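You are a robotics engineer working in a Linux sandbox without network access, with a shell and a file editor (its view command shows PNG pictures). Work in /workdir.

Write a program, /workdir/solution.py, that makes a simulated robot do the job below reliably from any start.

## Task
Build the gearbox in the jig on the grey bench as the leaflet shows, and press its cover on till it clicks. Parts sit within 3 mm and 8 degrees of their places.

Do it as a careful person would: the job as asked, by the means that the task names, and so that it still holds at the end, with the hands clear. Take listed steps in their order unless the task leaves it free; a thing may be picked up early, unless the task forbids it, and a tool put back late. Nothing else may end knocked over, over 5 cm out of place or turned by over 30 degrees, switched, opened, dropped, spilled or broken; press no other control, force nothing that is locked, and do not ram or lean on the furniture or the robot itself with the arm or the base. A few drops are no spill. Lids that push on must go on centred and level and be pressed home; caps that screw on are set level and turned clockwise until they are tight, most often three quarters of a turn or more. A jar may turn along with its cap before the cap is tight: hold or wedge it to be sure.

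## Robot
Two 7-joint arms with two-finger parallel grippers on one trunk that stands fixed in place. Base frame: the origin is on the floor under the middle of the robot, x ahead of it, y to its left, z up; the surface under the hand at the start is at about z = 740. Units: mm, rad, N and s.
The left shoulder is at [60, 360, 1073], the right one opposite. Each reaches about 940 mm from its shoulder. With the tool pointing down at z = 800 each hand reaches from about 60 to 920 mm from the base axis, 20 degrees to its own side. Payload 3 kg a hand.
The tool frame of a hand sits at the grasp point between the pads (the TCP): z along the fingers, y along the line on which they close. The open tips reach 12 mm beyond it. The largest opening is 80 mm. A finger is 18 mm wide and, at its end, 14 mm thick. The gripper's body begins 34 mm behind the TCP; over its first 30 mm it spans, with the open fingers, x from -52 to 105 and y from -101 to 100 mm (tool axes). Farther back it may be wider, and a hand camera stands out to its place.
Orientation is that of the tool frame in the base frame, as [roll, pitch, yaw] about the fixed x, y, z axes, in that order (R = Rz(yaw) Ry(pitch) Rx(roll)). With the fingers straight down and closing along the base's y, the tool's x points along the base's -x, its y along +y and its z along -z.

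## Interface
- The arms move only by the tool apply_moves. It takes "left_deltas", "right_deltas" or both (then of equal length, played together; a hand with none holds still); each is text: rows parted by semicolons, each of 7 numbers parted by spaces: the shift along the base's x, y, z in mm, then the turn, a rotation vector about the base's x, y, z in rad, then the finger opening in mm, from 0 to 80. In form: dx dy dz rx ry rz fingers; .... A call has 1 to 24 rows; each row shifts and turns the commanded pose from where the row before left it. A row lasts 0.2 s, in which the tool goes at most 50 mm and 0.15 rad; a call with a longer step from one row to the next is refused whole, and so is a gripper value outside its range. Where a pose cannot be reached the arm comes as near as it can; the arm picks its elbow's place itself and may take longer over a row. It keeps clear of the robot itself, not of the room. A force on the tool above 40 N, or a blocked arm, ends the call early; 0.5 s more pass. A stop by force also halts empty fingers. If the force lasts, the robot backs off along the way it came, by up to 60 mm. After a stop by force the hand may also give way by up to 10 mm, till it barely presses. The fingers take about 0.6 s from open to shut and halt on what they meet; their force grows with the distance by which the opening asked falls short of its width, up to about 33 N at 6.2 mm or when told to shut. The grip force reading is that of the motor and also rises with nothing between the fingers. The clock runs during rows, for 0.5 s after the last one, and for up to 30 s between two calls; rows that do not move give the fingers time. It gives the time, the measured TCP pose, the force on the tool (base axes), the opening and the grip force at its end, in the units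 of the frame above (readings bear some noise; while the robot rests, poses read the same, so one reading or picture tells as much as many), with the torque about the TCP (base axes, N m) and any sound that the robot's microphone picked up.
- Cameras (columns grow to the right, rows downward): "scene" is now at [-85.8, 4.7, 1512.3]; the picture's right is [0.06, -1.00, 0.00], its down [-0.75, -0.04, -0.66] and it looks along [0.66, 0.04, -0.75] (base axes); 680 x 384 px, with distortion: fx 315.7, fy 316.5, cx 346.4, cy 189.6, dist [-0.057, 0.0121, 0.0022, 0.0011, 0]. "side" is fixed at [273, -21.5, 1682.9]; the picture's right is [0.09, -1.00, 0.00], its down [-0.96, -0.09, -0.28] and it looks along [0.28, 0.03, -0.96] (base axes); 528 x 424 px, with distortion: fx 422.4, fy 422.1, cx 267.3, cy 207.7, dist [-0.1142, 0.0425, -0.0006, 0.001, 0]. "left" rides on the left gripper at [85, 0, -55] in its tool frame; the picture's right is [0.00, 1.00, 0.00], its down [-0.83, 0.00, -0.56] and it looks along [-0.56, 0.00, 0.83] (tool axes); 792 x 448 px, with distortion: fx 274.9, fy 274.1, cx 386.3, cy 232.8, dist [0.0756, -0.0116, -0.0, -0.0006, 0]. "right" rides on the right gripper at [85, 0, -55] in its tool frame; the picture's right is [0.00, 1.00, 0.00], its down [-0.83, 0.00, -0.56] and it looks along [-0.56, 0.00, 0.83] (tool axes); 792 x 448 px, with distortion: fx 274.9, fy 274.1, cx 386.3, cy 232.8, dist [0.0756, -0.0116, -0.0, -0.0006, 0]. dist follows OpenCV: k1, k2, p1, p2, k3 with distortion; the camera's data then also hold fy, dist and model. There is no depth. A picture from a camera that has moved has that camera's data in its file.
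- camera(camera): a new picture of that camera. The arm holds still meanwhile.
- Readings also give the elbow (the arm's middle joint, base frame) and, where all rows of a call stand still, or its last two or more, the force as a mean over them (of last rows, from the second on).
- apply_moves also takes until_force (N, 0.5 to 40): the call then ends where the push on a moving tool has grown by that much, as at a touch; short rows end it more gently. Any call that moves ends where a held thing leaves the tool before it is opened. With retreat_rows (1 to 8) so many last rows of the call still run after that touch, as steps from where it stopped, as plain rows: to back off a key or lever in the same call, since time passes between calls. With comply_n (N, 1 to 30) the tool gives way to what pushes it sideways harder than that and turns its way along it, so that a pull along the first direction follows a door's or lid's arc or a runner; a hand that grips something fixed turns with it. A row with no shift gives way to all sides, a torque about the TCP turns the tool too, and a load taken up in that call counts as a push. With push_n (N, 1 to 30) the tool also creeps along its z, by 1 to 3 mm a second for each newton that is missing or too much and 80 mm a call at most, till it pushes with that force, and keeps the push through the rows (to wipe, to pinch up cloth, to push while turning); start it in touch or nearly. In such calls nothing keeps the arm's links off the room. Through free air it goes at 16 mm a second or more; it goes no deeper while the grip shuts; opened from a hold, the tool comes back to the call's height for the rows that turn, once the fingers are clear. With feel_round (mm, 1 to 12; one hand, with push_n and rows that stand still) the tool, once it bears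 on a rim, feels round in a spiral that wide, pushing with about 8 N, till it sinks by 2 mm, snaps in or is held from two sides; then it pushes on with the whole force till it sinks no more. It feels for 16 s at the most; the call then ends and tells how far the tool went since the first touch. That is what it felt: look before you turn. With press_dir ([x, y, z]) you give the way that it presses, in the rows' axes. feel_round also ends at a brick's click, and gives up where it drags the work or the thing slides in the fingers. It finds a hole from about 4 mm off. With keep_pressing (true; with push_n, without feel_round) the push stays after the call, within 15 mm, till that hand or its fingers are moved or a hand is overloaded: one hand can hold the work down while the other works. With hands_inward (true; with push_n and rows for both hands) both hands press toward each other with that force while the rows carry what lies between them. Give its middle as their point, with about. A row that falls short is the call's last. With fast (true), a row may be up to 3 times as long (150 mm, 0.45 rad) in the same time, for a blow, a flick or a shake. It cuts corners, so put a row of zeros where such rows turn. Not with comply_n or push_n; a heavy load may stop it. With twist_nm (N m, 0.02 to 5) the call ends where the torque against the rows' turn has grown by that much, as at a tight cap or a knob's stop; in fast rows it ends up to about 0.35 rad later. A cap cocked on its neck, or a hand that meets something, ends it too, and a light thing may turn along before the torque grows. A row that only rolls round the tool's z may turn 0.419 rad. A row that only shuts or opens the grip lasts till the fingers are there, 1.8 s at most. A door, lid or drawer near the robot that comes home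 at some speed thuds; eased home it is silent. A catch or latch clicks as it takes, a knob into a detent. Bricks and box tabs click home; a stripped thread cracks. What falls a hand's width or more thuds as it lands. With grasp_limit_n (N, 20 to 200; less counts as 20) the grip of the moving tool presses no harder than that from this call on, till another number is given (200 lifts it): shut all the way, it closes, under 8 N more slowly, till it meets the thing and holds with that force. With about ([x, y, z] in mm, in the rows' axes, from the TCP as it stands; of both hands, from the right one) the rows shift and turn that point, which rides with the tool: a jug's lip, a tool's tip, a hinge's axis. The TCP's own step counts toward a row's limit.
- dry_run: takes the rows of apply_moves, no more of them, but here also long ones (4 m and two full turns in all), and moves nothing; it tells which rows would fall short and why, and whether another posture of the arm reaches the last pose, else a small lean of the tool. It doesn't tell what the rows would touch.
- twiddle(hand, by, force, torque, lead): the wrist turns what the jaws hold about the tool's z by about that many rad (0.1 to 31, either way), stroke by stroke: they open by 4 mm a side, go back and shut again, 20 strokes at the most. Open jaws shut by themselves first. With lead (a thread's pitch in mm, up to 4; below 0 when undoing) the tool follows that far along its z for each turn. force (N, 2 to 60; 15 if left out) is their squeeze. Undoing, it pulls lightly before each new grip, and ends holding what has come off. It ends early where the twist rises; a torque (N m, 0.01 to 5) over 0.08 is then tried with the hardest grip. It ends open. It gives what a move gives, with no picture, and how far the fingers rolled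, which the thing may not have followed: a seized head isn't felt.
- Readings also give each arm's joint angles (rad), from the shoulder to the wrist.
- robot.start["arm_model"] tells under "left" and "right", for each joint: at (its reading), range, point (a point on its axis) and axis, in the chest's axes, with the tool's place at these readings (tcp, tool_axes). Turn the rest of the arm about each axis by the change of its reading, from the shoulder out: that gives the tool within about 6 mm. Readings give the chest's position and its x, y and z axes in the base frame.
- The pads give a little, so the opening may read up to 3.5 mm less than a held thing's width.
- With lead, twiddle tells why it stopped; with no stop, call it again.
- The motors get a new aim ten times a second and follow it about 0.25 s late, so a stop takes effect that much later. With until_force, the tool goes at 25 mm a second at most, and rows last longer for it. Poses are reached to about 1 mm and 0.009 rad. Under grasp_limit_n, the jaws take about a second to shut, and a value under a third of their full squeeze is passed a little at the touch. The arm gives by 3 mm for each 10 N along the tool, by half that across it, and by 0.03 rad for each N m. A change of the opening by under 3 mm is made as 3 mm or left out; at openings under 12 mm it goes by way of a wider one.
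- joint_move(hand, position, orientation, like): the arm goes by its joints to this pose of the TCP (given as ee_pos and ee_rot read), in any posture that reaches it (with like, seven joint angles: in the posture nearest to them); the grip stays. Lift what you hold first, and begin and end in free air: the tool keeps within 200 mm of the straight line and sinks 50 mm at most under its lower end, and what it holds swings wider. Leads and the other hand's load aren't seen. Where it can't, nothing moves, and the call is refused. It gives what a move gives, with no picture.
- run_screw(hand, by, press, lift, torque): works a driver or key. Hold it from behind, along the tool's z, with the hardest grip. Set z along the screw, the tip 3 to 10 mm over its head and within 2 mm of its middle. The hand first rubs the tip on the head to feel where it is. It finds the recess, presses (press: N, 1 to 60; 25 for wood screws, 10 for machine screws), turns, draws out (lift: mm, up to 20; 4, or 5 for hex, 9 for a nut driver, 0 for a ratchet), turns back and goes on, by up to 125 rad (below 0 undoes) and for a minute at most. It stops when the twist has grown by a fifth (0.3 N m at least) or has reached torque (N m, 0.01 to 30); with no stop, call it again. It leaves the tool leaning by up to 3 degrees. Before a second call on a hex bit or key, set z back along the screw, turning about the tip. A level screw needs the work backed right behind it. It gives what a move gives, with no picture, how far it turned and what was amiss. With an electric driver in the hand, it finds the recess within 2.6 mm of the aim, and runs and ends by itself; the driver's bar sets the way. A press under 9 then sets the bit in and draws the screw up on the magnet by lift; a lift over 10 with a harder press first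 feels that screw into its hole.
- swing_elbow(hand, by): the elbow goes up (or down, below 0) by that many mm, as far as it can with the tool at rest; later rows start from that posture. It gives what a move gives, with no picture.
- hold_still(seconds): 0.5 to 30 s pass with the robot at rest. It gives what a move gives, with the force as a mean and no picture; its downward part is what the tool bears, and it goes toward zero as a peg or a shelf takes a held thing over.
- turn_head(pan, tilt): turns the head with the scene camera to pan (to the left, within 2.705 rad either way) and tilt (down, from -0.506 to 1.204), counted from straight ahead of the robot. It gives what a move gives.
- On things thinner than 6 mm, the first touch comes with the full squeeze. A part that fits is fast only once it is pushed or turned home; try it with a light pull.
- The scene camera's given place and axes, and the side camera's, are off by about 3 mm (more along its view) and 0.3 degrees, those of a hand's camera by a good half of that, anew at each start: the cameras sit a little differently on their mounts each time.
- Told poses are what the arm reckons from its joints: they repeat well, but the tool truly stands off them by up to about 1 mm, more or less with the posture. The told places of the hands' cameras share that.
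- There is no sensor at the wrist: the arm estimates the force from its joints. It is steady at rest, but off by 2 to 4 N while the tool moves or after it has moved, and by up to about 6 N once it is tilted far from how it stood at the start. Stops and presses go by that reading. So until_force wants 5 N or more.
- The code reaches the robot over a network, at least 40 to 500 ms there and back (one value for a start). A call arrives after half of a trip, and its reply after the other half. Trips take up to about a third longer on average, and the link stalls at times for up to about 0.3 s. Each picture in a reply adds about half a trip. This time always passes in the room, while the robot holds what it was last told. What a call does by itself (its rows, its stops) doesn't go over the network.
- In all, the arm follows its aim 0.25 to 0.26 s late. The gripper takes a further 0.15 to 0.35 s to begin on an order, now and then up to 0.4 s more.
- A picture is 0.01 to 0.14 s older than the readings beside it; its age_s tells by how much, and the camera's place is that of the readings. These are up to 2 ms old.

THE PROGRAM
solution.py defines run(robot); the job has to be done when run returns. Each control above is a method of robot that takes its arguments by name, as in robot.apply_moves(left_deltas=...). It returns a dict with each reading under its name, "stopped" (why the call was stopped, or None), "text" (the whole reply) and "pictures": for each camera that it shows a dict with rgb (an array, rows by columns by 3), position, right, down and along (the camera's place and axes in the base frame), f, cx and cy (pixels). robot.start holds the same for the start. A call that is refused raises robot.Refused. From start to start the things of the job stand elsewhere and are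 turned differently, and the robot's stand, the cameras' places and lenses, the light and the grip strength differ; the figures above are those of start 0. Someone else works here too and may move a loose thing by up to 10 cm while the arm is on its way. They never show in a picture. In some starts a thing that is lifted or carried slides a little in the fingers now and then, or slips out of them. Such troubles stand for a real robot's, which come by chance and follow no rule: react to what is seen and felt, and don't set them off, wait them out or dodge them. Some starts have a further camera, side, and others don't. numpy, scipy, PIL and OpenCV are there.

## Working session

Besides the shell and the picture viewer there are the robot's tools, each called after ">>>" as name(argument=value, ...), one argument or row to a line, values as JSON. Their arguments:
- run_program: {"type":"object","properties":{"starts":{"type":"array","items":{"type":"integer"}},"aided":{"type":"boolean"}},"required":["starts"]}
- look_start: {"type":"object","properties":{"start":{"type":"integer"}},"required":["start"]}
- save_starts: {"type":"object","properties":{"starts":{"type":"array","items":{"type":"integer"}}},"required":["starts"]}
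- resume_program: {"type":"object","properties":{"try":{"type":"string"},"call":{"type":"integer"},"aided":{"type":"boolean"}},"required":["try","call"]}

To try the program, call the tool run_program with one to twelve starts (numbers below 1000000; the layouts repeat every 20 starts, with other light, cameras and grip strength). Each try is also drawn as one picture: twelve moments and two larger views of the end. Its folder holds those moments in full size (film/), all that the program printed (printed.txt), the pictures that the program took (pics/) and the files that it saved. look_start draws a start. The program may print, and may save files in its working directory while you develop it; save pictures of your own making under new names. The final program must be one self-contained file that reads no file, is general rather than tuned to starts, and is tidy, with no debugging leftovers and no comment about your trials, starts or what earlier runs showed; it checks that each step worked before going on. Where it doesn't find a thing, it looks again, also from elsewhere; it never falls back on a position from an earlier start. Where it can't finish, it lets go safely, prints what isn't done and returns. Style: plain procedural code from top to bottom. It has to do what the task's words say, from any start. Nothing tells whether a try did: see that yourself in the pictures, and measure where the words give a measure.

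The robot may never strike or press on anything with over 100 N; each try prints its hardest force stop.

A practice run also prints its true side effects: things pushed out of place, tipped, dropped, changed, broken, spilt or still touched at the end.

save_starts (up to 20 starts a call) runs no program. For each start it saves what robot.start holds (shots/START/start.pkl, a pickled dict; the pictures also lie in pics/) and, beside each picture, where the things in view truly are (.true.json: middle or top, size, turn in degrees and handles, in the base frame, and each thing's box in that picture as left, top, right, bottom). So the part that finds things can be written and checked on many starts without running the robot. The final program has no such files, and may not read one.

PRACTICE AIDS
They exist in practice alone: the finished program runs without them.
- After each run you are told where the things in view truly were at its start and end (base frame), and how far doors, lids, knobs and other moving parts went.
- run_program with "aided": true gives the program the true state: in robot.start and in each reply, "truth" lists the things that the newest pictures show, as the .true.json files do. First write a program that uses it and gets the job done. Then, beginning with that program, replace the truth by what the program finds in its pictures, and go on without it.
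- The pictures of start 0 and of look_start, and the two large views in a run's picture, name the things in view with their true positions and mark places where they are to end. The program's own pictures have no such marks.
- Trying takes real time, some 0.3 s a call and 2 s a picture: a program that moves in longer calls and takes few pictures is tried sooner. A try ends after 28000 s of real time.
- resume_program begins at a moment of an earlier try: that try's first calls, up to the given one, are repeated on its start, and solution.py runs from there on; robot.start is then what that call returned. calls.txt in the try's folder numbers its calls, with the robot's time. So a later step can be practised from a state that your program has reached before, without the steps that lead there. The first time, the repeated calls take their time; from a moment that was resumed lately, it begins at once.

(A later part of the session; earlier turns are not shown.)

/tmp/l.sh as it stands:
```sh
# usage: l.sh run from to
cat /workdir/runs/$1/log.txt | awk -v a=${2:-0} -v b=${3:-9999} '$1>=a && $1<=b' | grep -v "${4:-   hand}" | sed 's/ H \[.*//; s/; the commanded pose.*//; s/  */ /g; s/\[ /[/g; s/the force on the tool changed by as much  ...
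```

>>> run_program(
  starts=[96,97,98,99,100,101,102,103,104,105,106,107],
  aided=true,
)

```text
start 96: the program ran to its end; ended at 1075 s after 623 calls; force stops 0; side effects: none; picture: runs/070_start96/film.png
truly, at the start (base frame, mm): pinion motor middle [596.0, 63.0, 748.0], turned -36.0 degrees; yellow crown gear middle [761.0, 215.0, 745.0], turned 145.0 degrees; blue spur gear middle [675.0, 197.0, 760.0], turned -90.0 degrees; green cam gear middle [675.0, 113.0, 760.0], turned -90.0 degrees; white plunger middle [675.0, -160.0, 757.0], turned 90.0 degrees; black lever middle [792.0, 82.0, 747.0], turned -133.0 degrees; labelled cover middle [777.0, -62.0, 744.0], turned -91.0 degrees; pond disc middle [700.0, -405.0, 754.0], turned -90.0 degrees; open housing middle [715.0, -20.0, 754.0], turned -90.0 degrees; orange fish middle [830.0, -360.0, 759.0], turned -140.0 degrees; orange fish middle [830.0, -404.0, 759.0], turned -90.0 degrees
truly, at the end (base frame, mm): pinion motor middle [715.0, 19.0, 757.0], turned -90.0 degrees; yellow crown gear middle [715.0, -1.0, 758.0], turned -90.0 degrees; blue spur gear middle [716.0, -10.0, 758.0], turned -89.0 degrees; green cam gear middle [716.0, -19.0, 758.0], turned -89.0 degrees; white plunger middle [716.0, -56.0, 754.0], turned 92.0 degrees; black lever middle [721.0, -37.0, 757.0], turned -89.0 degrees; labelled cover middle [715.0, -19.0, 764.0], turned -90.0 degrees; game motor middle [666.0, -780.0, 748.0], turned -4.0 degrees; game tub middle [715.0, -619.0, 755.0], turned -90.0 degrees
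The gearbox is built and its cover has clicked.

start 97: the program ran to its end; ended at 1118 s after 765 calls; force stops 0; side effects: none; picture: runs/070_start97/film.png
truly, at the start (base frame, mm): pinion motor middle [460.0, -89.0, 748.0], turned 70.0 degrees; yellow crown gear middle [686.0, -49.0, 745.0], turned 88.0 degrees; blue spur gear middle [575.0, 97.0, 760.0], turned -90.0 degrees; green cam gear middle [575.0, 13.0, 760.0], turned -90.0 degrees; white plunger middle [575.0, -260.0, 757.0], turned 90.0 degrees; black lever middle [484.0, -227.0, 747.0], turned 48.0 degrees; labelled cover middle [724.0, -291.0, 744.0], turned -102.0 degrees; open housing middle [615.0, -120.0, 754.0], turned -90.0 degrees; pond disc middle [600.0, -505.0, 754.0], turned -90.0 degrees; orange fish middle [730.0, -460.0, 759.0], turned -140.0 degrees; orange fish middle [730.0, -504.0, 759.0], turned -90.0 degrees; orange fish middle [730.0, -548.0, 759.0], turned -40.0 degrees
truly, at the end (base frame, mm): pinion motor middle [615.0, -82.0, 757.0], turned -91.0 degrees; yellow crown gear middle [615.0, -102.0, 758.0], turned -90.0 degrees; blue spur gear middle [616.0, -111.0, 758.0], turned -90.0 degrees; green cam gear middle [616.0, -119.0, 758.0], turned -89.0 degrees; white plunger middle [615.0, -156.0, 754.0], turned 90.0 degrees; black lever middle [621.0, -138.0, 757.0], turned -90.0 degrees; labelled cover middle [615.0, -120.0, 764.0], turned -90.0 degrees; pond disc middle [600.0, -505.0, 754.0], turned -90.0 degrees; game tub middle [615.0, -719.0, 755.0], turned -90.0 degrees; game motor middle [566.0, -881.0, 748.0], turned -4.0 degrees; purple fish middle [730.0, -592.0, 759.0], turned -115.0 degrees; purple fish middle [730.0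, -636.0, 759.0], turned -65.0 degrees; orange fish middle [730.0, -548.0, 759.0], turned -40.0 degrees
The gearbox is built and its cover has clicked.

start 98: the program ran to its end; ended at 578 s after 371 calls; force stops 0; side effects: none; picture: runs/070_start98/film.png
truly, at the start (base frame, mm): pinion motor middle [737.0, 244.0, 748.0], turned -75.0 degrees; yellow crown gear middle [780.0, 38.0, 745.0], turned -33.0 degrees; blue spur gear middle [625.0, 197.0, 760.0], turned -90.0 degrees; green cam gear middle [625.0, 113.0, 760.0], turned -90.0 degrees; white plunger middle [625.0, -160.0, 757.0], turned 90.0 degrees; black lever middle [605.0, -54.0, 747.0], turned 104.0 degrees; labelled cover middle [792.0, -155.0, 744.0], turned -95.0 degrees; pond disc middle [650.0, -405.0, 754.0], turned -90.0 degrees; orange fish middle [780.0, -360.0, 759.0], turned -140.0 degrees; orange fish middle [780.0, -404.0, 759.0], turned -90.0 degrees; orange fish middle [780.0, -448.0, 759.0], turned -40.0 degrees; purple fish middle [780.0, -492.0, 759.0], turned -115.0 degrees; open housing middle [665.0, -20.0, 754.0], turned -90.0 degrees; gearbox leaflet middle [931.0, 81.0, 873.0], turned -90.0 degrees; purple fish middle [780.0, -536.0, 759.0], turned -65.0 degrees; purple fish middle [780.0, -580.0, 759.0], turned -15.0 degrees
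truly, at the end (base frame, mm): pinion motor middle [664.0, 17.0, 757.0], turned -91.0 degrees; yellow crown gear middle [664.0, -3.0, 758.0], turned -90.0 degrees; blue spur gear middle [664.0, -11.0, 758.0], turned -90.0 degrees; green cam gear middle [665.0, -23.0, 756.0], turned -66.0 degrees; white plunger middle [625.0, -160.0, 757.0], turned 90.0 degrees; black lever middle [605.0, -54.0, 747.0], turned 104.0 degrees; labelled cover middle [792.0, -155.0, 744.0], turned -95.0 degrees; game motor middle [616.0, -781.0, 748.0], turned -4.0 degrees; game tub middle [665.0, -619.0, 755.0], turned -90.0 degrees; pond disc middle [650.0, -405.0, 754.0], turned -90.0 degrees
Not finished: the cam gear is not in its place.

start 99: the program ran to its end; ended at 813 s after 670 calls; force stops 0; side effects: none; picture: runs/070_start99/film.png
truly, at the start (base frame, mm): pinion motor middle [693.0, 35.0, 748.0], turned -69.0 degrees; yellow crown gear middle [541.0, 104.0, 745.0], turned 150.0 degrees; blue spur gear middle [575.0, 197.0, 760.0], turned -90.0 degrees; green cam gear middle [575.0, 113.0, 760.0], turned -90.0 degrees; white plunger middle [575.0, -160.0, 757.0], turned 90.0 degrees; black lever middle [484.0, -189.0, 747.0], turned 29.0 degrees; labelled cover middle [696.0, -185.0, 750.0], turned -94.0 degrees; pond disc middle [600.0, -405.0, 754.0], turned -90.0 degrees; orange fish middle [730.0, -360.0, 759.0], turned -140.0 degrees; gearbox leaflet middle [843.0, 50.0, 873.0], turned -94.0 degrees; orange fish middle [730.0, -404.0, 759.0], turned -90.0 degrees; open housing middle [615.0, -20.0, 754.0], turned -90.0 degrees; orange fish middle [730.0, -448.0, 759.0], turned -40.0 degrees; purple fish middle [730.0, -492.0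, 759.0], turned -115.0 degrees; purple fish middle [730.0, -536.0, 759.0], turned -65.0 degrees; purple fish middle [730.0, -580.0, 759.0], turned -15.0 degrees
truly, at the end (base frame, mm): pinion motor middle [615.0, 18.0, 757.0], turned -90.0 degrees; yellow crown gear middle [615.0, -2.0, 758.0], turned -90.0 degrees; blue spur gear middle [616.0, -10.0, 758.0], turned -90.0 degrees; green cam gear middle [616.0, -18.0, 758.0], turned -90.0 degrees; white plunger middle [615.0, -56.0, 754.0], turned 90.0 degrees; black lever middle [621.0, -37.0, 757.0], turned -90.0 degrees; labelled cover middle [615.0, -19.0, 764.0], turned -91.0 degrees; game tub middle [615.0, -619.0, 755.0], turned -90.0 degrees; game motor middle [566.0, -781.0, 748.0], turned -4.0 degrees; pond disc middle [600.0, -405.0, 754.0], turned -90.0 degrees; purple fish middle [730.0, -580.0, 759.0], turned -15.0 degrees; purple fish middle [730.0, -536.0, 759.0], turned -65.0 degrees
The gearbox is built and its cover has clicked.

start 100: the program ran to its end; ended at 863 s after 545 calls; force stops 0; side effects: none; picture: runs/070_start100/film.png
truly, at the start (base frame, mm): pinion motor middle [470.0, 147.0, 748.0], turned 16.0 degrees; yellow crown gear middle [730.0, 85.0, 745.0], turned -7.0 degrees; blue spur gear middle [575.0, 197.0, 760.0], turned -90.0 degrees; green cam gear middle [575.0, 113.0, 760.0], turned -90.0 degrees; white plunger middle [575.0, -160.0, 757.0], turned 90.0 degrees; black lever middle [560.0, -256.0, 747.0], turned 7.0 degrees; labelled cover middle [715.0, -112.0, 744.0], turned -69.0 degrees; pond disc middle [600.0, -405.0, 754.0], turned -90.0 degrees; orange fish middle [730.0, -360.0, 759.0], turned -140.0 degrees; open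 housing middle [615.0, -20.0, 754.0], turned -90.0 degrees; orange fish middle [730.0, -404.0, 759.0], turned -90.0 degrees; orange fish middle [730.0, -448.0, 759.0], turned -40.0 degrees; purple fish middle [730.0, -492.0, 759.0], turned -115.0 degrees
truly, at the end (base frame, mm): pinion motor middle [615.0, 19.0, 757.0], turned -90.0 degrees; yellow crown gear middle [615.0, -2.0, 758.0], turned -90.0 degrees; green cam gear middle [616.0, -19.0, 758.0], turned -89.0 degrees; white plunger middle [615.0, -55.0, 754.0], turned 92.0 degrees; black lever middle [621.0, -37.0, 757.0], turned -89.0 degrees; labelled cover middle [615.0, -19.0, 764.0], turned -90.0 degrees; game tub middle [615.0, -620.0, 755.0], turned -90.0 degrees; game motor middle [566.0, -781.0, 748.0], turned -4.0 degrees; pond disc middle [600.0, -405.0, 754.0], turned -90.0 degrees; purple fish middle [730.0, -580.0, 759.0], turned -15.0 degrees; purple fish middle [730.0, -536.0, 759.0], turned -65.0 degrees
The gearbox is built and its cover has clicked.

start 101: the program ran to its end; ended at 881 s after 650 calls; force stops 0; side effects: none; picture: runs/070_start101/film.png
truly, at the start (base frame, mm): pinion motor middle [695.0, 93.0, 748.0], turned -93.0 degrees; yellow crown gear middle [758.0, 156.0, 745.0], turned -52.0 degrees; blue spur gear middle [625.0, 197.0, 760.0], turned -90.0 degrees; green cam gear middle [625.0, 113.0, 760.0], turned -90.0 degrees; white plunger middle [625.0, -160.0, 757.0], turned 90.0 degrees; black lever middle [648.0, -272.0, 747.0], turned 60.0 degrees; labelled cover middle [725.0, -185.0, 754.0], turned -90.0 degrees; pond disc middle [650.0, -405.0, 754.0], turned -90.0 degrees; orange fish middle [780.0, -360.0, 759.0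], turned -140.0 degrees; open housing middle [665.0, -20.0, 754.0], turned -90.0 degrees; orange fish middle [780.0, -404.0, 759.0], turned -90.0 degrees; orange fish middle [780.0, -448.0, 759.0], turned -40.0 degrees; purple fish middle [780.0, -492.0, 759.0], turned -115.0 degrees; purple fish middle [780.0, -536.0, 759.0], turned -65.0 degrees
truly, at the end (base frame, mm): pinion motor middle [665.0, 18.0, 757.0], turned -90.0 degrees; yellow crown gear middle [665.0, -2.0, 758.0], turned -90.0 degrees; blue spur gear middle [665.0, -10.0, 758.0], turned -91.0 degrees; green cam gear middle [665.0, -19.0, 758.0], turned 90.0 degrees; white plunger middle [664.0, -55.0, 754.0], turned 90.0 degrees; black lever middle [671.0, -37.0, 757.0], turned -90.0 degrees; labelled cover middle [665.0, -20.0, 764.0], turned -90.0 degrees; game motor middle [616.0, -781.0, 748.0], turned -4.0 degrees; game tub middle [665.0, -620.0, 755.0], turned -90.0 degrees; pond disc middle [650.0, -405.0, 754.0], turned -90.0 degrees
The gearbox is built and its cover has clicked.

start 102: the program ran to its end; ended at 1111 s after 749 calls; force stops 0; side effects: none; picture: runs/070_start102/film.png
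truly, at the start (base frame, mm): pinion motor middle [585.0, 301.0, 748.0], turned 87.0 degrees; yellow crown gear middle [727.0, 33.0, 745.0], turned -119.0 degrees; blue spur gear middle [625.0, 247.0, 760.0], turned -90.0 degrees; green cam gear middle [625.0, 163.0, 760.0], turned -90.0 degrees; white plunger middle [625.0, -110.0, 757.0], turned 90.0 degrees; black lever middle [524.0, -109.0, 747.0], turned -74.0 degrees; labelled cover middle [682.0, -182.0, 744.0], turned -82.0 degrees; open housing middle [665.0, 30.0, 754.0], turned -90.0 degrees; pond disc middle [650.0, -355.0, 754.0], turned -90.0 degrees; orange fish middle [780.0, -310.0, 759.0], turned -140.0 degrees; orange fish middle [780.0, -354.0, 759.0], turned -90.0 degrees
truly, at the end (base frame, mm): pinion motor middle [665.0, 67.0, 757.0], turned -90.0 degrees; yellow crown gear middle [665.0, 48.0, 758.0], turned -91.0 degrees; green cam gear middle [665.0, 30.0, 758.0], turned 90.0 degrees; white plunger middle [665.0, -6.0, 754.0], turned 90.0 degrees; black lever middle [671.0, 12.0, 757.0], turned -90.0 degrees; labelled cover middle [665.0, 30.0, 764.0], turned -90.0 degrees; game motor middle [616.0, -731.0, 748.0], turned -4.0 degrees; game tub middle [665.0, -569.0, 755.0], turned -90.0 degrees
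The gearbox is built and its cover has clicked.

start 103: the program ran to its end; ended at 509 s after 341 calls; force stops 0; side effects: none; picture: runs/070_start103/film.png
truly, at the start (base frame, mm): pinion motor middle [569.0, -111.0, 748.0], turned -70.0 degrees; yellow crown gear middle [655.0, -194.0, 745.0], turned 126.0 degrees; blue spur gear middle [675.0, 97.0, 760.0], turned -90.0 degrees; green cam gear middle [675.0, 13.0, 760.0], turned -90.0 degrees; white plunger middle [675.0, -260.0, 757.0], turned 90.0 degrees; black lever middle [700.0, -257.0, 748.0], turned -128.0 degrees; labelled cover middle [775.0, -324.0, 754.0], turned -92.0 degrees; open housing middle [715.0, -120.0, 754.0], turned -90.0 degrees; pond disc middle [700.0, -505.0, 754.0], turned -90.0 degrees
truly, at the end (base frame, mm): pinion motor middle [715.0, -83.0, 757.0], turned -90.0 degrees; yellow crown gear middle [714.0, -103.0, 758.0], turned -90.0 degrees; blue spur gear middle [715.0, -111.0, 758.0], turned -91.0 degrees; green cam gear middle [716.0, -122.0, 754.0], turned -79.0 degrees; white plunger middle [675.0, -260.0, 757.0], turned 90.0 degrees; black lever middle [700.0, -257.0, 748.0], turned -128.0 degrees; labelled cover middle [775.0, -324.0, 754.0], turned -92.0 degrees; pond disc middle [700.0, -505.0, 754.0], turned -90.0 degrees
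Not finished: the cam gear is not in its place.

start 104: the program ran to its end; ended at 1040 s after 584 calls; force stops 0; side effects: none; picture: runs/070_start104/film.png
truly, at the start (base frame, mm): pinion motor middle [583.0, 64.0, 748.0], turned 60.0 degrees; yellow crown gear middle [549.0, -115.0, 745.0], turned 71.0 degrees; blue spur gear middle [625.0, 247.0, 760.0], turned -90.0 degrees; green cam gear middle [625.0, 163.0, 760.0], turned -90.0 degrees; white plunger middle [625.0, -110.0, 757.0], turned 90.0 degrees; black lever middle [684.0, -161.0, 747.0], turned 144.0 degrees; labelled cover middle [745.0, -130.0, 750.0], turned -91.0 degrees; pond disc middle [650.0, -355.0, 754.0], turned -90.0 degrees; open housing middle [665.0, 30.0, 754.0], turned -90.0 degrees; orange fish middle [780.0, -310.0, 759.0], turned -140.0 degrees; orange fish middle [780.0, -354.0, 759.0], turned -90.0 degrees; orange fish middle [780.0, -398.0, 759.0], turned -40.0 degrees; gearbox leaflet middle [921.0, 17.0, 873.0], turned -102.0 degrees
truly, at the end (base frame, mm): pinion motor middle [664.0, 68.0, 757.0], turned -90.0 degrees; yellow crown gear middle [662.0, 23.0, 754.0], turned -35.0 degrees; green cam gear middle [625.0, 163.0, 760.0], turned -90.0 degrees; white plunger middle [625.0, -110.0, 757.0], turned 90.0 degrees; black lever middle [684.0, -161.0, 747.0], turned 144.0 degrees; labelled cover middle [745.0, -130.0, 750.0], turned -91.0 degrees; game motor middle [616.0, -731.0, 748.0], turned -4.0 degrees; game tub middle [665.0, -570.0, 755.0], turned -90.0 degrees
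Not finished: the crown gear is not in its place.

start 105: the program ran to its end; ended at 642 s after 435 calls; force stops 0; side effects: none; picture: runs/070_start105/film.png
truly, at the start (base frame, mm): pinion motor middle [494.0, 156.0, 748.0], turned 74.0 degrees; yellow crown gear middle [521.0, -62.0, 745.0], turned -56.0 degrees; blue spur gear middle [575.0, 197.0, 760.0], turned -90.0 degrees; green cam gear middle [575.0, 113.0, 760.0], turned -90.0 degrees; white plunger middle [575.0, -160.0, 757.0], turned 90.0 degrees; black lever middle [575.0, 44.0, 746.0], turned -133.0 degrees; labelled cover middle [631.0, -185.0, 744.0], turned -94.0 degrees; open housing middle [615.0, -20.0, 754.0], turned -90.0 degrees; pond disc middle [600.0, -405.0, 754.0], turned -90.0 degrees; orange fish middle [730.0, -360.0, 759.0], turned -140.0 degrees; gearbox leaflet middle [839.0, -17.0, 873.0], turned -94.0 degrees; orange fish middle [730.0, -404.0, 759.0], turned -90.0 degrees
truly, at the end (base frame, mm): pinion motor middle [615.0, 19.0, 757.0], turned -90.0 degrees; yellow crown gear middle [615.0, -2.0, 758.0], turned -89.0 degrees; blue spur gear middle [615.0, -11.0, 758.0], turned -91.0 degrees; green cam gear middle [615.0, -19.0, 758.0], turned -90.0 degrees; white plunger middle [615.0, -55.0, 754.0], turned 90.0 degrees; black lever middle [575.0, 44.0, 746.0], turned -133.0 degrees; labelled cover middle [631.0, -185.0, 744.0], turned -94.0 degrees; game tub middle [615.0, -619.0, 755.0], turned -90.0 degrees; game motor middle [566.0, -781.0, 748.0], turned -4.0 degrees; pond disc middle [600.0, -405.0, 754.0], turned -90.0 degrees; purple fish middle [730.0, -580.0, 759.0], turned -15.0 degrees; purple fish middle [730.0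, -536.0, 759.0], turned -65.0 degrees
Not finished: the lever is not in its place.

start 106: the program ran to its end; ended at 811 s after 642 calls; force stops 1, the hardest at 40 N; side effects: none; picture: runs/070_start106/film.png
truly, at the start (base frame, mm): pinion motor middle [504.0, 156.0, 748.0], turned 102.0 degrees; yellow crown gear middle [735.0, 118.0, 745.0], turned 48.0 degrees; blue spur gear middle [575.0, 197.0, 760.0], turned -90.0 degrees; green cam gear middle [575.0, 113.0, 760.0], turned -90.0 degrees; white plunger middle [575.0, -160.0, 757.0], turned 90.0 degrees; black lever middle [664.0, -25.0, 743.0], turned -146.0 degrees; labelled cover middle [739.0, -158.0, 744.0], turned -88.0 degrees; open housing middle [615.0, -20.0, 754.0], turned -90.0 degrees; orange fish middle [730.0, -360.0, 759.0], turned -140.0 degrees; pond disc middle [600.0, -405.0, 754.0], turned -90.0 degrees; orange fish middle [730.0, -404.0, 759.0], turned -90.0 degrees; gearbox leaflet middle [892.0, -61.0, 873.0], turned -88.0 degrees; orange fish middle [730.0, -448.0, 759.0], turned -40.0 degrees; purple fish middle [730.0, -492.0, 759.0], turned -115.0 degrees
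truly, at the end (base frame, mm): pinion motor middle [615.0, 18.0, 757.0], turned -90.0 degrees; yellow crown gear middle [615.0, -1.0, 758.0], turned -89.0 degrees; green cam gear middle [615.0, -18.0, 758.0], turned -90.0 degrees; white plunger middle [616.0, -55.0, 754.0], turned 90.0 degrees; black lever middle [621.0, -37.0, 757.0], turned -90.0 degrees; labelled cover middle [616.0, -19.0, 764.0], turned -91.0 degrees; game tub middle [615.0, -619.0, 755.0], turned -90.0 degrees; game motor middle [566.0, -781.0, 748.0], turned -4.0 degrees; pond disc middle [600.0, -405.0, 754.0], turned -90.0 degrees; purple fish middle [730.0, -580.0, 759.0], turned -15.0 degrees; purple fish middle [730.0, -536.0, 759.0], turned -65.0 degrees
The gearbox is built and its cover has clicked.

start 107: the program ran to its end; ended at 1589 s after 880 calls; force stops 0; side effects: none; picture: runs/070_start107/film.png
truly, at the start (base frame, mm): pinion motor middle [540.0, 194.0, 748.0], turned 160.0 degrees; yellow crown gear middle [727.0, 16.0, 745.0], turned 161.0 degrees; blue spur gear middle [575.0, 97.0, 760.0], turned -90.0 degrees; green cam gear middle [575.0, 13.0, 760.0], turned -90.0 degrees; white plunger middle [575.0, -260.0, 757.0], turned 90.0 degrees; black lever middle [682.0, -77.0, 747.0], turned -20.0 degrees; labelled cover middle [628.0, -328.0, 744.0], turned -96.0 degrees; pond disc middle [600.0, -505.0, 754.0], turned -90.0 degrees; orange fish middle [730.0, -460.0, 759.0], turned -140.0 degrees; orange fish middle [730.0, -504.0, 759.0], turned -90.0 degrees; open housing middle [615.0, -120.0, 754.0], turned -90.0 degrees; orange fish middle [730.0, -548.0, 759.0], turned -40.0 degrees; purple fish middle [730.0, -592.0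, 759.0], turned -115.0 degrees
truly, at the end (base frame, mm): pinion motor middle [613.0, -83.0, 759.0], turned -89.0 degrees; yellow crown gear middle [614.0, -103.0, 758.0], turned -89.0 degrees; blue spur gear middle [614.0, -111.0, 758.0], turned -90.0 degrees; green cam gear middle [614.0, -120.0, 758.0], turned -89.0 degrees; white plunger middle [611.0, -156.0, 754.0], turned 89.0 degrees; black lever middle [620.0, -139.0, 757.0], turned -91.0 degrees; labelled cover middle [628.0, -328.0, 744.0], turned -96.0 degrees; pond disc middle [600.0, -505.0, 754.0], turned -90.0 degrees; game tub middle [615.0, -720.0, 755.0], turned -90.0 degrees; game motor middle [566.0, -881.0, 748.0], turned -4.0 degrees; purple fish middle [730.0, -592.0, 759.0], turned -115.0 degrees; purple fish middle [730.0, -636.0, 759.0], turned -65.0 degrees; orange fish middle [730.0, -548.0, 759.0], turned -40.0 degrees; purple fish middle [730.0, -680.0, 759.0], turned -15.0 degrees
Not finished: the motor is not in its place.
```

```bash
cd /workdir; for s in 98 103; do echo == $s; sh /tmp/l.sh 070_start$s 0 999 xxx | grep -A40 -m1 "look spur gear.*SEAT" | tail -22; done
```

```text
== 98
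 257 385 hand [-0.3 0. 0.7] [0. 0. -0.2] 0.84 gap 17.9 T[0.1 -0.2 0.7] y-92 t15 
 274 406 hand [-0.2 0.1 0.3] [-0.1 0. -0. ] 0.60 gap 11.4 T[0.5 -1.3 -0.4] y-93 t19 
 276 409 !!  {} stopped in row 5 (left hand): the held thing left the tool
 276 411 .. travel ['left', 'cam gear'] False
 287 424 look cam gear left ['0.09'] at [602.1 -24.1 762.6]  T[-67.1 -11.9 -17.6] y-93 t17
 287 424 .. look_at ['cam gear', 'left'] False
 317 471 look cam gear right ['0.88'] at [535. -36.2 744.6]  T[-0. 0.2 0.4] y-93 t17
 317 471 .. search ['cam gear'] True
 327 488 look cam gear left ['0.95'] at [535. -36. 744.3]  T[-0. 0. 0.7] y-93 t17
 329 488 plan cam gear left seat c0.1 (12.2, 18.2) take [536.2 -38. 758.2] y-90 p0 r-10 put [663.7 -20.7 775.5] y-90 p0 r0 drop 4.0
 332 494 hand [-0.2 -0.2 -0. ] [-0.1 0. -0.1] 0.86 gap 18.4 T[-0. 0. 0.7] y-93 t17 
 342 506 hand [-0.2 -0.1 -0.2] [-0.1 0. -0.1] 0.64 gap 11.4 T[-0. -0. -0.3] y-93 t19 
 344 509 !!  {} stopped in row 8 (left hand): the held thing left the tool
 344 511 .. travel ['left', 'cam gear'] False
 355 524 look cam gear left ['1.00'] SEAT [2.4 2.2 -0.7 20.5 3.2 19. ] T[0.4 -0. 0. ] y-59 t33
 355 524 NO PLAN cam gear
 361 546 .. nudge ['cam gear'] True
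 369 563 look cam gear left ['0.31', '0.96'] SEAT [3. 0.6 -1.5 14.2 2.4 21.1] T[0.1 -0.4 -0.4] y-66 t19
 369 563 NO PLAN cam gear
 369 563 .. nudge ['cam gear'] False
 371 578 final mot[0 0 0 -1 0] cro[0 0 0 0 0] spu[0 0 0 0 0] cam[4 1 -2 24 0] plu[104 -39 3 0 0] lev[16 -64 -9 14 25] cov[135 128 -21 -5 0]
 371 578 end 972
== 103
 284 388 .. nudge ['cam gear'] True
 291 400 look cam gear right ['0.88'] SEAT [1.9 0.7 -1.6 -39.4 6. -17. ] T[-0. -0.7 -0.8] y-122 t44
 291 400 NO PLAN cam gear
 295 409 !!  {'until_force': 8} stopped in row 5 (right hand): touch
 296 412 .. nudge ['cam gear'] True
 303 423 look cam gear right ['0.90'] SEAT [1.7 0.6 -1.7 -39.3 6. -17. ] T[0.2 -0.5 -0.7] y-121 t45
 303 423 NO PLAN cam gear
 307 433 !!  {'until_force': 8} stopped in row 5 (right hand): touch
 308 436 .. nudge ['cam gear'] True
 315 447 look cam gear right ['0.89'] SEAT [1.3 0.6 -1.5 -41.6 4.2 -11.4] T[-0. -0.4 0.1] y-118 t47
 315 447 NO PLAN cam gear
 319 456 !!  {'until_force': 8} stopped in row 5 (right hand): touch
 320 460 .. nudge ['cam gear'] True
 327 470 look cam gear right ['0.94'] SEAT [0.3 0.5 -1.3 -43.2 -0.8 1.5] T[-0. -0.2 0. ] y-112 t52
 327 470 NO PLAN cam gear
 331 480 !!  {'until_force': 8} stopped in row 5 (right hand): touch
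 332 484 .. nudge ['cam gear'] True
 339 496 look cam gear right ['0.33', '0.89'] SEAT [1.6 0.7 -4.7 -10.3 -4.5 44.2] T[0.2 -1.2 0.5] y-79 t75
 339 496 NO PLAN cam gear
 339 496 .. nudge ['cam gear'] False
 341 509 final mot[0 1 0 -1 0] cro[0 -1 0 -1 0] spu[0 0 0 -2 0] cam[3 1 -4 10 0] plu[103 -42 3 -1 0] lev[119 -23 -8 -39 8] cov[205 56 -11 -3 0]
 341 509 end 926
```

```bash
cd /workdir; echo == 104; sh /tmp/l.sh 070_start104 150 999 xxx | cut -c1-150; echo == 105; sh /tmp/l.sh 070_start105 320 999; grep ready runs/070_start105/log.txt
```

```text
== 104
 150 245 hand [0. 0.4 -0.7] [-0.1 0. -0.1] 0.98 gap 8.7 T[0.2 0.8 -0.2] y-95 t26 
 158 254 hand [-0.2 0.4 -1.8] [-0.1 0. 0. ] 0.86 gap 1.2 T[-0.6 0.8 -0. ] y-95 t25 
 161 259 hand [-0. 0.4 -0.8] [-0. 0. -0.] 0.87 gap 1.2 T[-0.5 0.9 -0.4] y-90 t15 Hagain [-0.2 0.2 0.1] 0.91
 177 280 look crown gear left ['0.97'] SEAT [-0.1 -1.5 0.1 -22.7 0.5 -2.6] T[0. 0.7 -0.4] y-87 t25
 179 280 plan crown gear left seat c16.8 (2.2, 8.2) take [668.5 45.1 773.2] y-92 p0 r-2 put [669.7 45.3 779.1] y-89 p0 r0 drop 4.0
 182 285 hand [0.1 -0.3 0.1] [-0. 0. 0.] 0.87 gap 9.0 T[0. 0.7 -0.4] y-87 t25 Hagain [-0.1 0.2 0.1] 0.93
 198 306 .. take ['crown gear'] None
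 208 323 look crown gear right ['0.91'] SEAT [0. -1.3 -0.1 -23.1 0.3 -1.6] T[-0.6 -0.3 -0.9] y-88 t25
 208 323 NO PLAN crown gear
 213 339 !!  {'until_force': 8} stopped in row 5 (left hand): touch
 214 343 .. nudge ['crown gear'] True
 224 359 look crown gear right ['0.33', '0.93'] SEAT [6.1 -1.6 -0. -23.6 -2.7 12. ] T[0. 0. 0.1] y-86 t29
 224 359 NO PLAN crown gear
 230 382 !!  {'until_force': 8} stopped in row 5 (left hand): touch
 231 386 .. nudge ['crown gear'] True
 243 407 look crown gear right ['0.93'] SEAT [7.9 -2.4 0.3 -24.6 -1.8 7.3] T[-0.1 -0.3 -0.2] y-90 t27
 243 407 NO PLAN crown gear
 249 424 !!  {'until_force': 8} stopped in row 5 (left hand): touch
 250 427 .. nudge ['crown gear'] True
 260 443 look crown gear right ['0.90'] SEAT [10.7 -1.8 0.2 -26.4 -2.5 9.4] T[0.4 -0.4 -0.3] y-96 t37
 260 443 NO PLAN crown gear
 265 458 .. nudge ['crown gear'] True
 272 468 look crown gear right ['0.18', '0.92'] SEAT [8.3 -2.3 -0.1 -23.6 -0.6 1.3] T[-0.2 0.2 0.1] y-96 t27
 272 468 NO PLAN crown gear
 278 491 !!  {'until_force': 8} stopped in row 6 (left hand): touch
 279 494 .. nudge ['crown gear'] True
 290 513 look crown gear right ['0.90'] SEAT [7.7 -2.4 0.7 -22.9 -1.8 6.9] T[-0.1 0. -0.6] y-85 t22
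 292 513 plan crown gear right seat c14.1 (2.2, 8.2) take [667.9 37.7 773.4] y97 p0 r3 put [669.6 44.5 778.8] y89 p0 r0 drop 4.0
 295 519 hand [-0.3 -0.2 -2.4] [-0. -0. 0.2] 0.92 gap 8.7 T[-0.1 0. -0.6] y-85 t22 Hagain [-0. 0. -0.2] 1.00
 304 532 .. take ['crown gear'] None
 314 549 look crown gear left ['0.93'] SEAT [7.7 -2. 0.2 -23.2 -1.8 7.1] T[-0. 0.1 -0.2] y-87 t26
 316 549 plan crown gear left seat c19.0 (2.2, 8.2) take [668.9 37.7 773. ] y-82 p0 r-3 put [670.1 44.5 778.8] y-89 p0 r0 drop 4.0
 319 555 hand [0. 0.2 -0.2] [0.1 0. -0.1] 0.81 gap 7.8 T[-0. 0.1 -0.2] y-87 t26 Hagain [-0.3 0.2 0.1] 0.88
 325 563 .. settle ['left'] False
 326 565 .. take ['crown gear'] None
 335 575 look crown gear left ['0.95'] SEAT [7.8 -1.9 -0.1 -23. -1.8 7.3] T[-0.5 0.6 -0.1] y-87 t26
 335 575 NO PLAN crown gear
 339 586 !!  {'until_force': 8} stopped in row 6 (left hand): touch
 340 589 .. nudge ['crown gear'] True
 349 601 look crown gear left ['0.98'] SEAT [10.8 -1.9 0. -25. -4.9 20.4] T[-0.7 0.7 -0.3] y-76 t29
 349 601 NO PLAN crown gear
 354 615 .. nudge ['crown gear'] True
 361 627 look crown gear left ['0.19', '0.90'] SEAT [10.3 -1.4 0. -25.5 -3. 11.9] T[-0.2 0.8 -0.7] y-71 t28
 361 627 NO PLAN crown gear
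 367 651 .. nudge ['crown gear'] True
 375 668 look crown gear left ['0.15', '0.87'] SEAT [9.4 -2.2 -0.4 -22. 1.8 -10. ] T[-0.3 0.7 0.1] y26 t104
 375 668 NO PLAN crown gear
 380 687 .. nudge ['crown gear'] True
 387 699 look crown gear left ['0.16', '0.83'] at [667.7 25.7 758. ]  T[0.3 0.3 0. ] y1 t62
 394 712 look crown gear left ['0.93'] at [668. 25.6 758.1]  T[-0. 0.4 -0.1] y1 t62
 396 712 plan crown gear left seat c20.6 (2.2, 8.2) take [666.7 31.2 772.9] y33 p0 r-2 put [669.8 44.5 778.6] y-89 p0 r0 drop 4.0
 400 722 hand [0.3 0.3 -1.7] [0.1 0. -0.3] 0.93 gap 7.8 T[-0. 0.4 -0.1] y1 t62 Hagain [-0. 0.4 -0.2] 0.89
 407 731 .. settle ['left'] False
 408 732 .. take ['crown gear'] None
 417 743 look crown gear left ['0.96'] at [667.7 28.1 756.6]  T[-0.7 -0.1 -0.6] y22 t70
 417 743 NO PLAN crown gear
 423 762 .. nudge ['crown gear'] True
 433 778 look crown gear left ['0.08', '0.95'] at [665.3 29.3 758.6]  T[-0.3 0.7 -0.6] y-14 t82
 436 787 .. in_reach ['right'] False
 438 787 .. in_reach ['right'] False
 438 787 NO PLAN crown gear
 442 797 !!  {'until_force': 8} stopped in row 8 (left hand): touch
 443 801 .. nudge ['crown gear'] True
 450 813 look crown gear left ['0.46', '0.90'] at [660.3 27.4 758.6]  T[-0.3 0.6 -0.6] y-16 t67
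 452 813 .. in_reach ['left'] False
 454 813 plan crown gear left RELAY c49.6 (1.5, 7.5) take [655.7 24.5 778.9] y-147 p32 r0 put [349.4 30. 763.3] y179 p66 r0 drop -9.0
 457 826 hand [0.1 0.6 0.2] [0.1 -0. 0. ] 0.84 gap 7.0 T[-0.3 0.6 -0.6] y-16 t67 Hagain [0.5 -0.4 -0.1] 0.99
 467 839 .. take ['crown gear'] None
 476 851 look crown gear left ['0.43', '0.91'] at [664.4 31.3 758.8]  T[-0.4 0.7 -0.8] y-71 t43
 478 851 plan crown gear left RELAY c50.2 (1.5, 7.5) take [655.4 27.3 777.4] y-156 p45 r0 put [349.4 29.8 763.3] y-179 p66 r0 drop -8.8
 483 868 .. nudge ['crown gear'] True
 492 879 look crown gear left ['0.24', '0.75'] at [662.1 23.1 754.5]  T[-0.1 0.9 -0.5] y-22 t49
 492 879 NO PLAN crown gear
 496 891 !!  {'until_force': 8} stopped in row 5 (left hand): touch
 497 894 .. nudge ['crown gear'] True
 504 905 look crown gear left ['0.94'] at [661.7 23.2 754.4]  T[0.3 0.8 -0.4] y-19 t49
 504 905 NO PLAN crown gear
 509 919 .. nudge ['crown gear'] True
 521 941 look crown gear right ['0.10', '0.81'] at [659.8 23.7 754.6]  T[0.2 0.3 -0.6] y-30 t26
 523 941 plan crown gear right seat c19.0 (2.2, 8.2) take [663.7 25.7 773.3] y144 p0 r-2 put [669.4 44.6 778.9] y90 p0 r0 drop 4.0
 526 950 hand [-0.3 -0.1 0.3] [0. -0. -0.2] 0.75 gap 8.1 T[0.2 0.3 -0.6] y-30 t26 Hagain [-0. 0.2 0.2] 0.81
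 546 975 .. take ['crown gear'] None
 555 985 look crown gear right ['0.77', '0.74'] at [660.1 24.5 754.1]  T[-0.1 -0.5 -0.1] y-24 t26
 555 985 NO PLAN crown gear
 560 1001 .. nudge ['crown gear'] True
 569 1012 look crown gear right ['0.18', '0.82'] at [659.8 23.7 754.4]  T[0.2 0.3 -0.4] y-39 t26
 571 1012 plan crown gear right seat c18.2 (2.2, 8.2) take [663.8 26.1 773.1] y146 p0 r-1 put [669.6 44.7 778.7] y89 p0 r0 drop 4.0
 574 1022 hand [0.1 -0.1 -0.6] [0.1 -0. -0.2] 0.75 gap 7.5 T[0.2 0.3 -0.4] y-39 t26 Hagain [0.3 -0.1 0.1] 0.80
 581 1032 .. take ['crown gear'] None
 584 1040 final mot[-2 0 0 0 0] cro[23 -2 -4 55 0] spu[-209 -39 2 0 0] cam[-134 -39 2 0 0] plu[103 -39 3 0 0] lev[172 15 -9 54 25] cov[159 81 -15 -1 3
 584 1040 end 1322
== 105
 339 451 look lever left ['0.48'] at [579.3 47.3 747.7]  T[-0.7 -0.2 0.2] y-133 t53
 339 451 .. look_at ['lever', 'left', 0] False
 347 463 look lever right ['0.30'] at [592.1 -360.8 755.5]  T[-20.8 406.9 -6.7] y-133 t53
 347 463 .. look_at ['lever', 'right', 0] False
 354 468 look lever right ['0.31', '0.28', '0.19'] at [629.9 -381.5 754.8]  T[-58.8 427.8 -6.3] y-133 t53
 354 468 .. look_at ['lever', 'right', 0] False
 386 556 look lever left ['0.45'] at [579.7 47.1 746.9]  T[-0.8 -0.1 0.5] y-133 t53
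 386 556 .. look_at ['lever', 'left', 0] False
 394 570 look lever right ['0.21'] at [729.3 -62.5 755.2]  T[-156. 103.6 -5.4] y-133 t53
 394 570 .. look_at ['lever', 'right', 0] False
 401 578 look lever right ['0.17', '0.16'] at [726.2 -136.3 754.8]  T[-153.4 182.6 -4.8] y-133 t53
 401 578 .. look_at ['lever', 'right', 0] False
 433 636 look lever left ['0.49'] at [579.2 47.1 747.5]  T[-0.5 -0.1 0.2] y-133 t53
 433 636 .. look_at ['lever', 'left', 0] False
 433 636 .. search ['lever'] False
 435 642 final mot[-1 0 0 0 0] cro[0 0 0 1 0] spu[1 0 0 -1 0] cam[0 0 0 0 0] plu[0 0 0 0 0] lev[-81 -45 -10 -43 53] cov[166 16 -21 -4 0]
 435 642 end 1295
  39   43 ready [] 4
```

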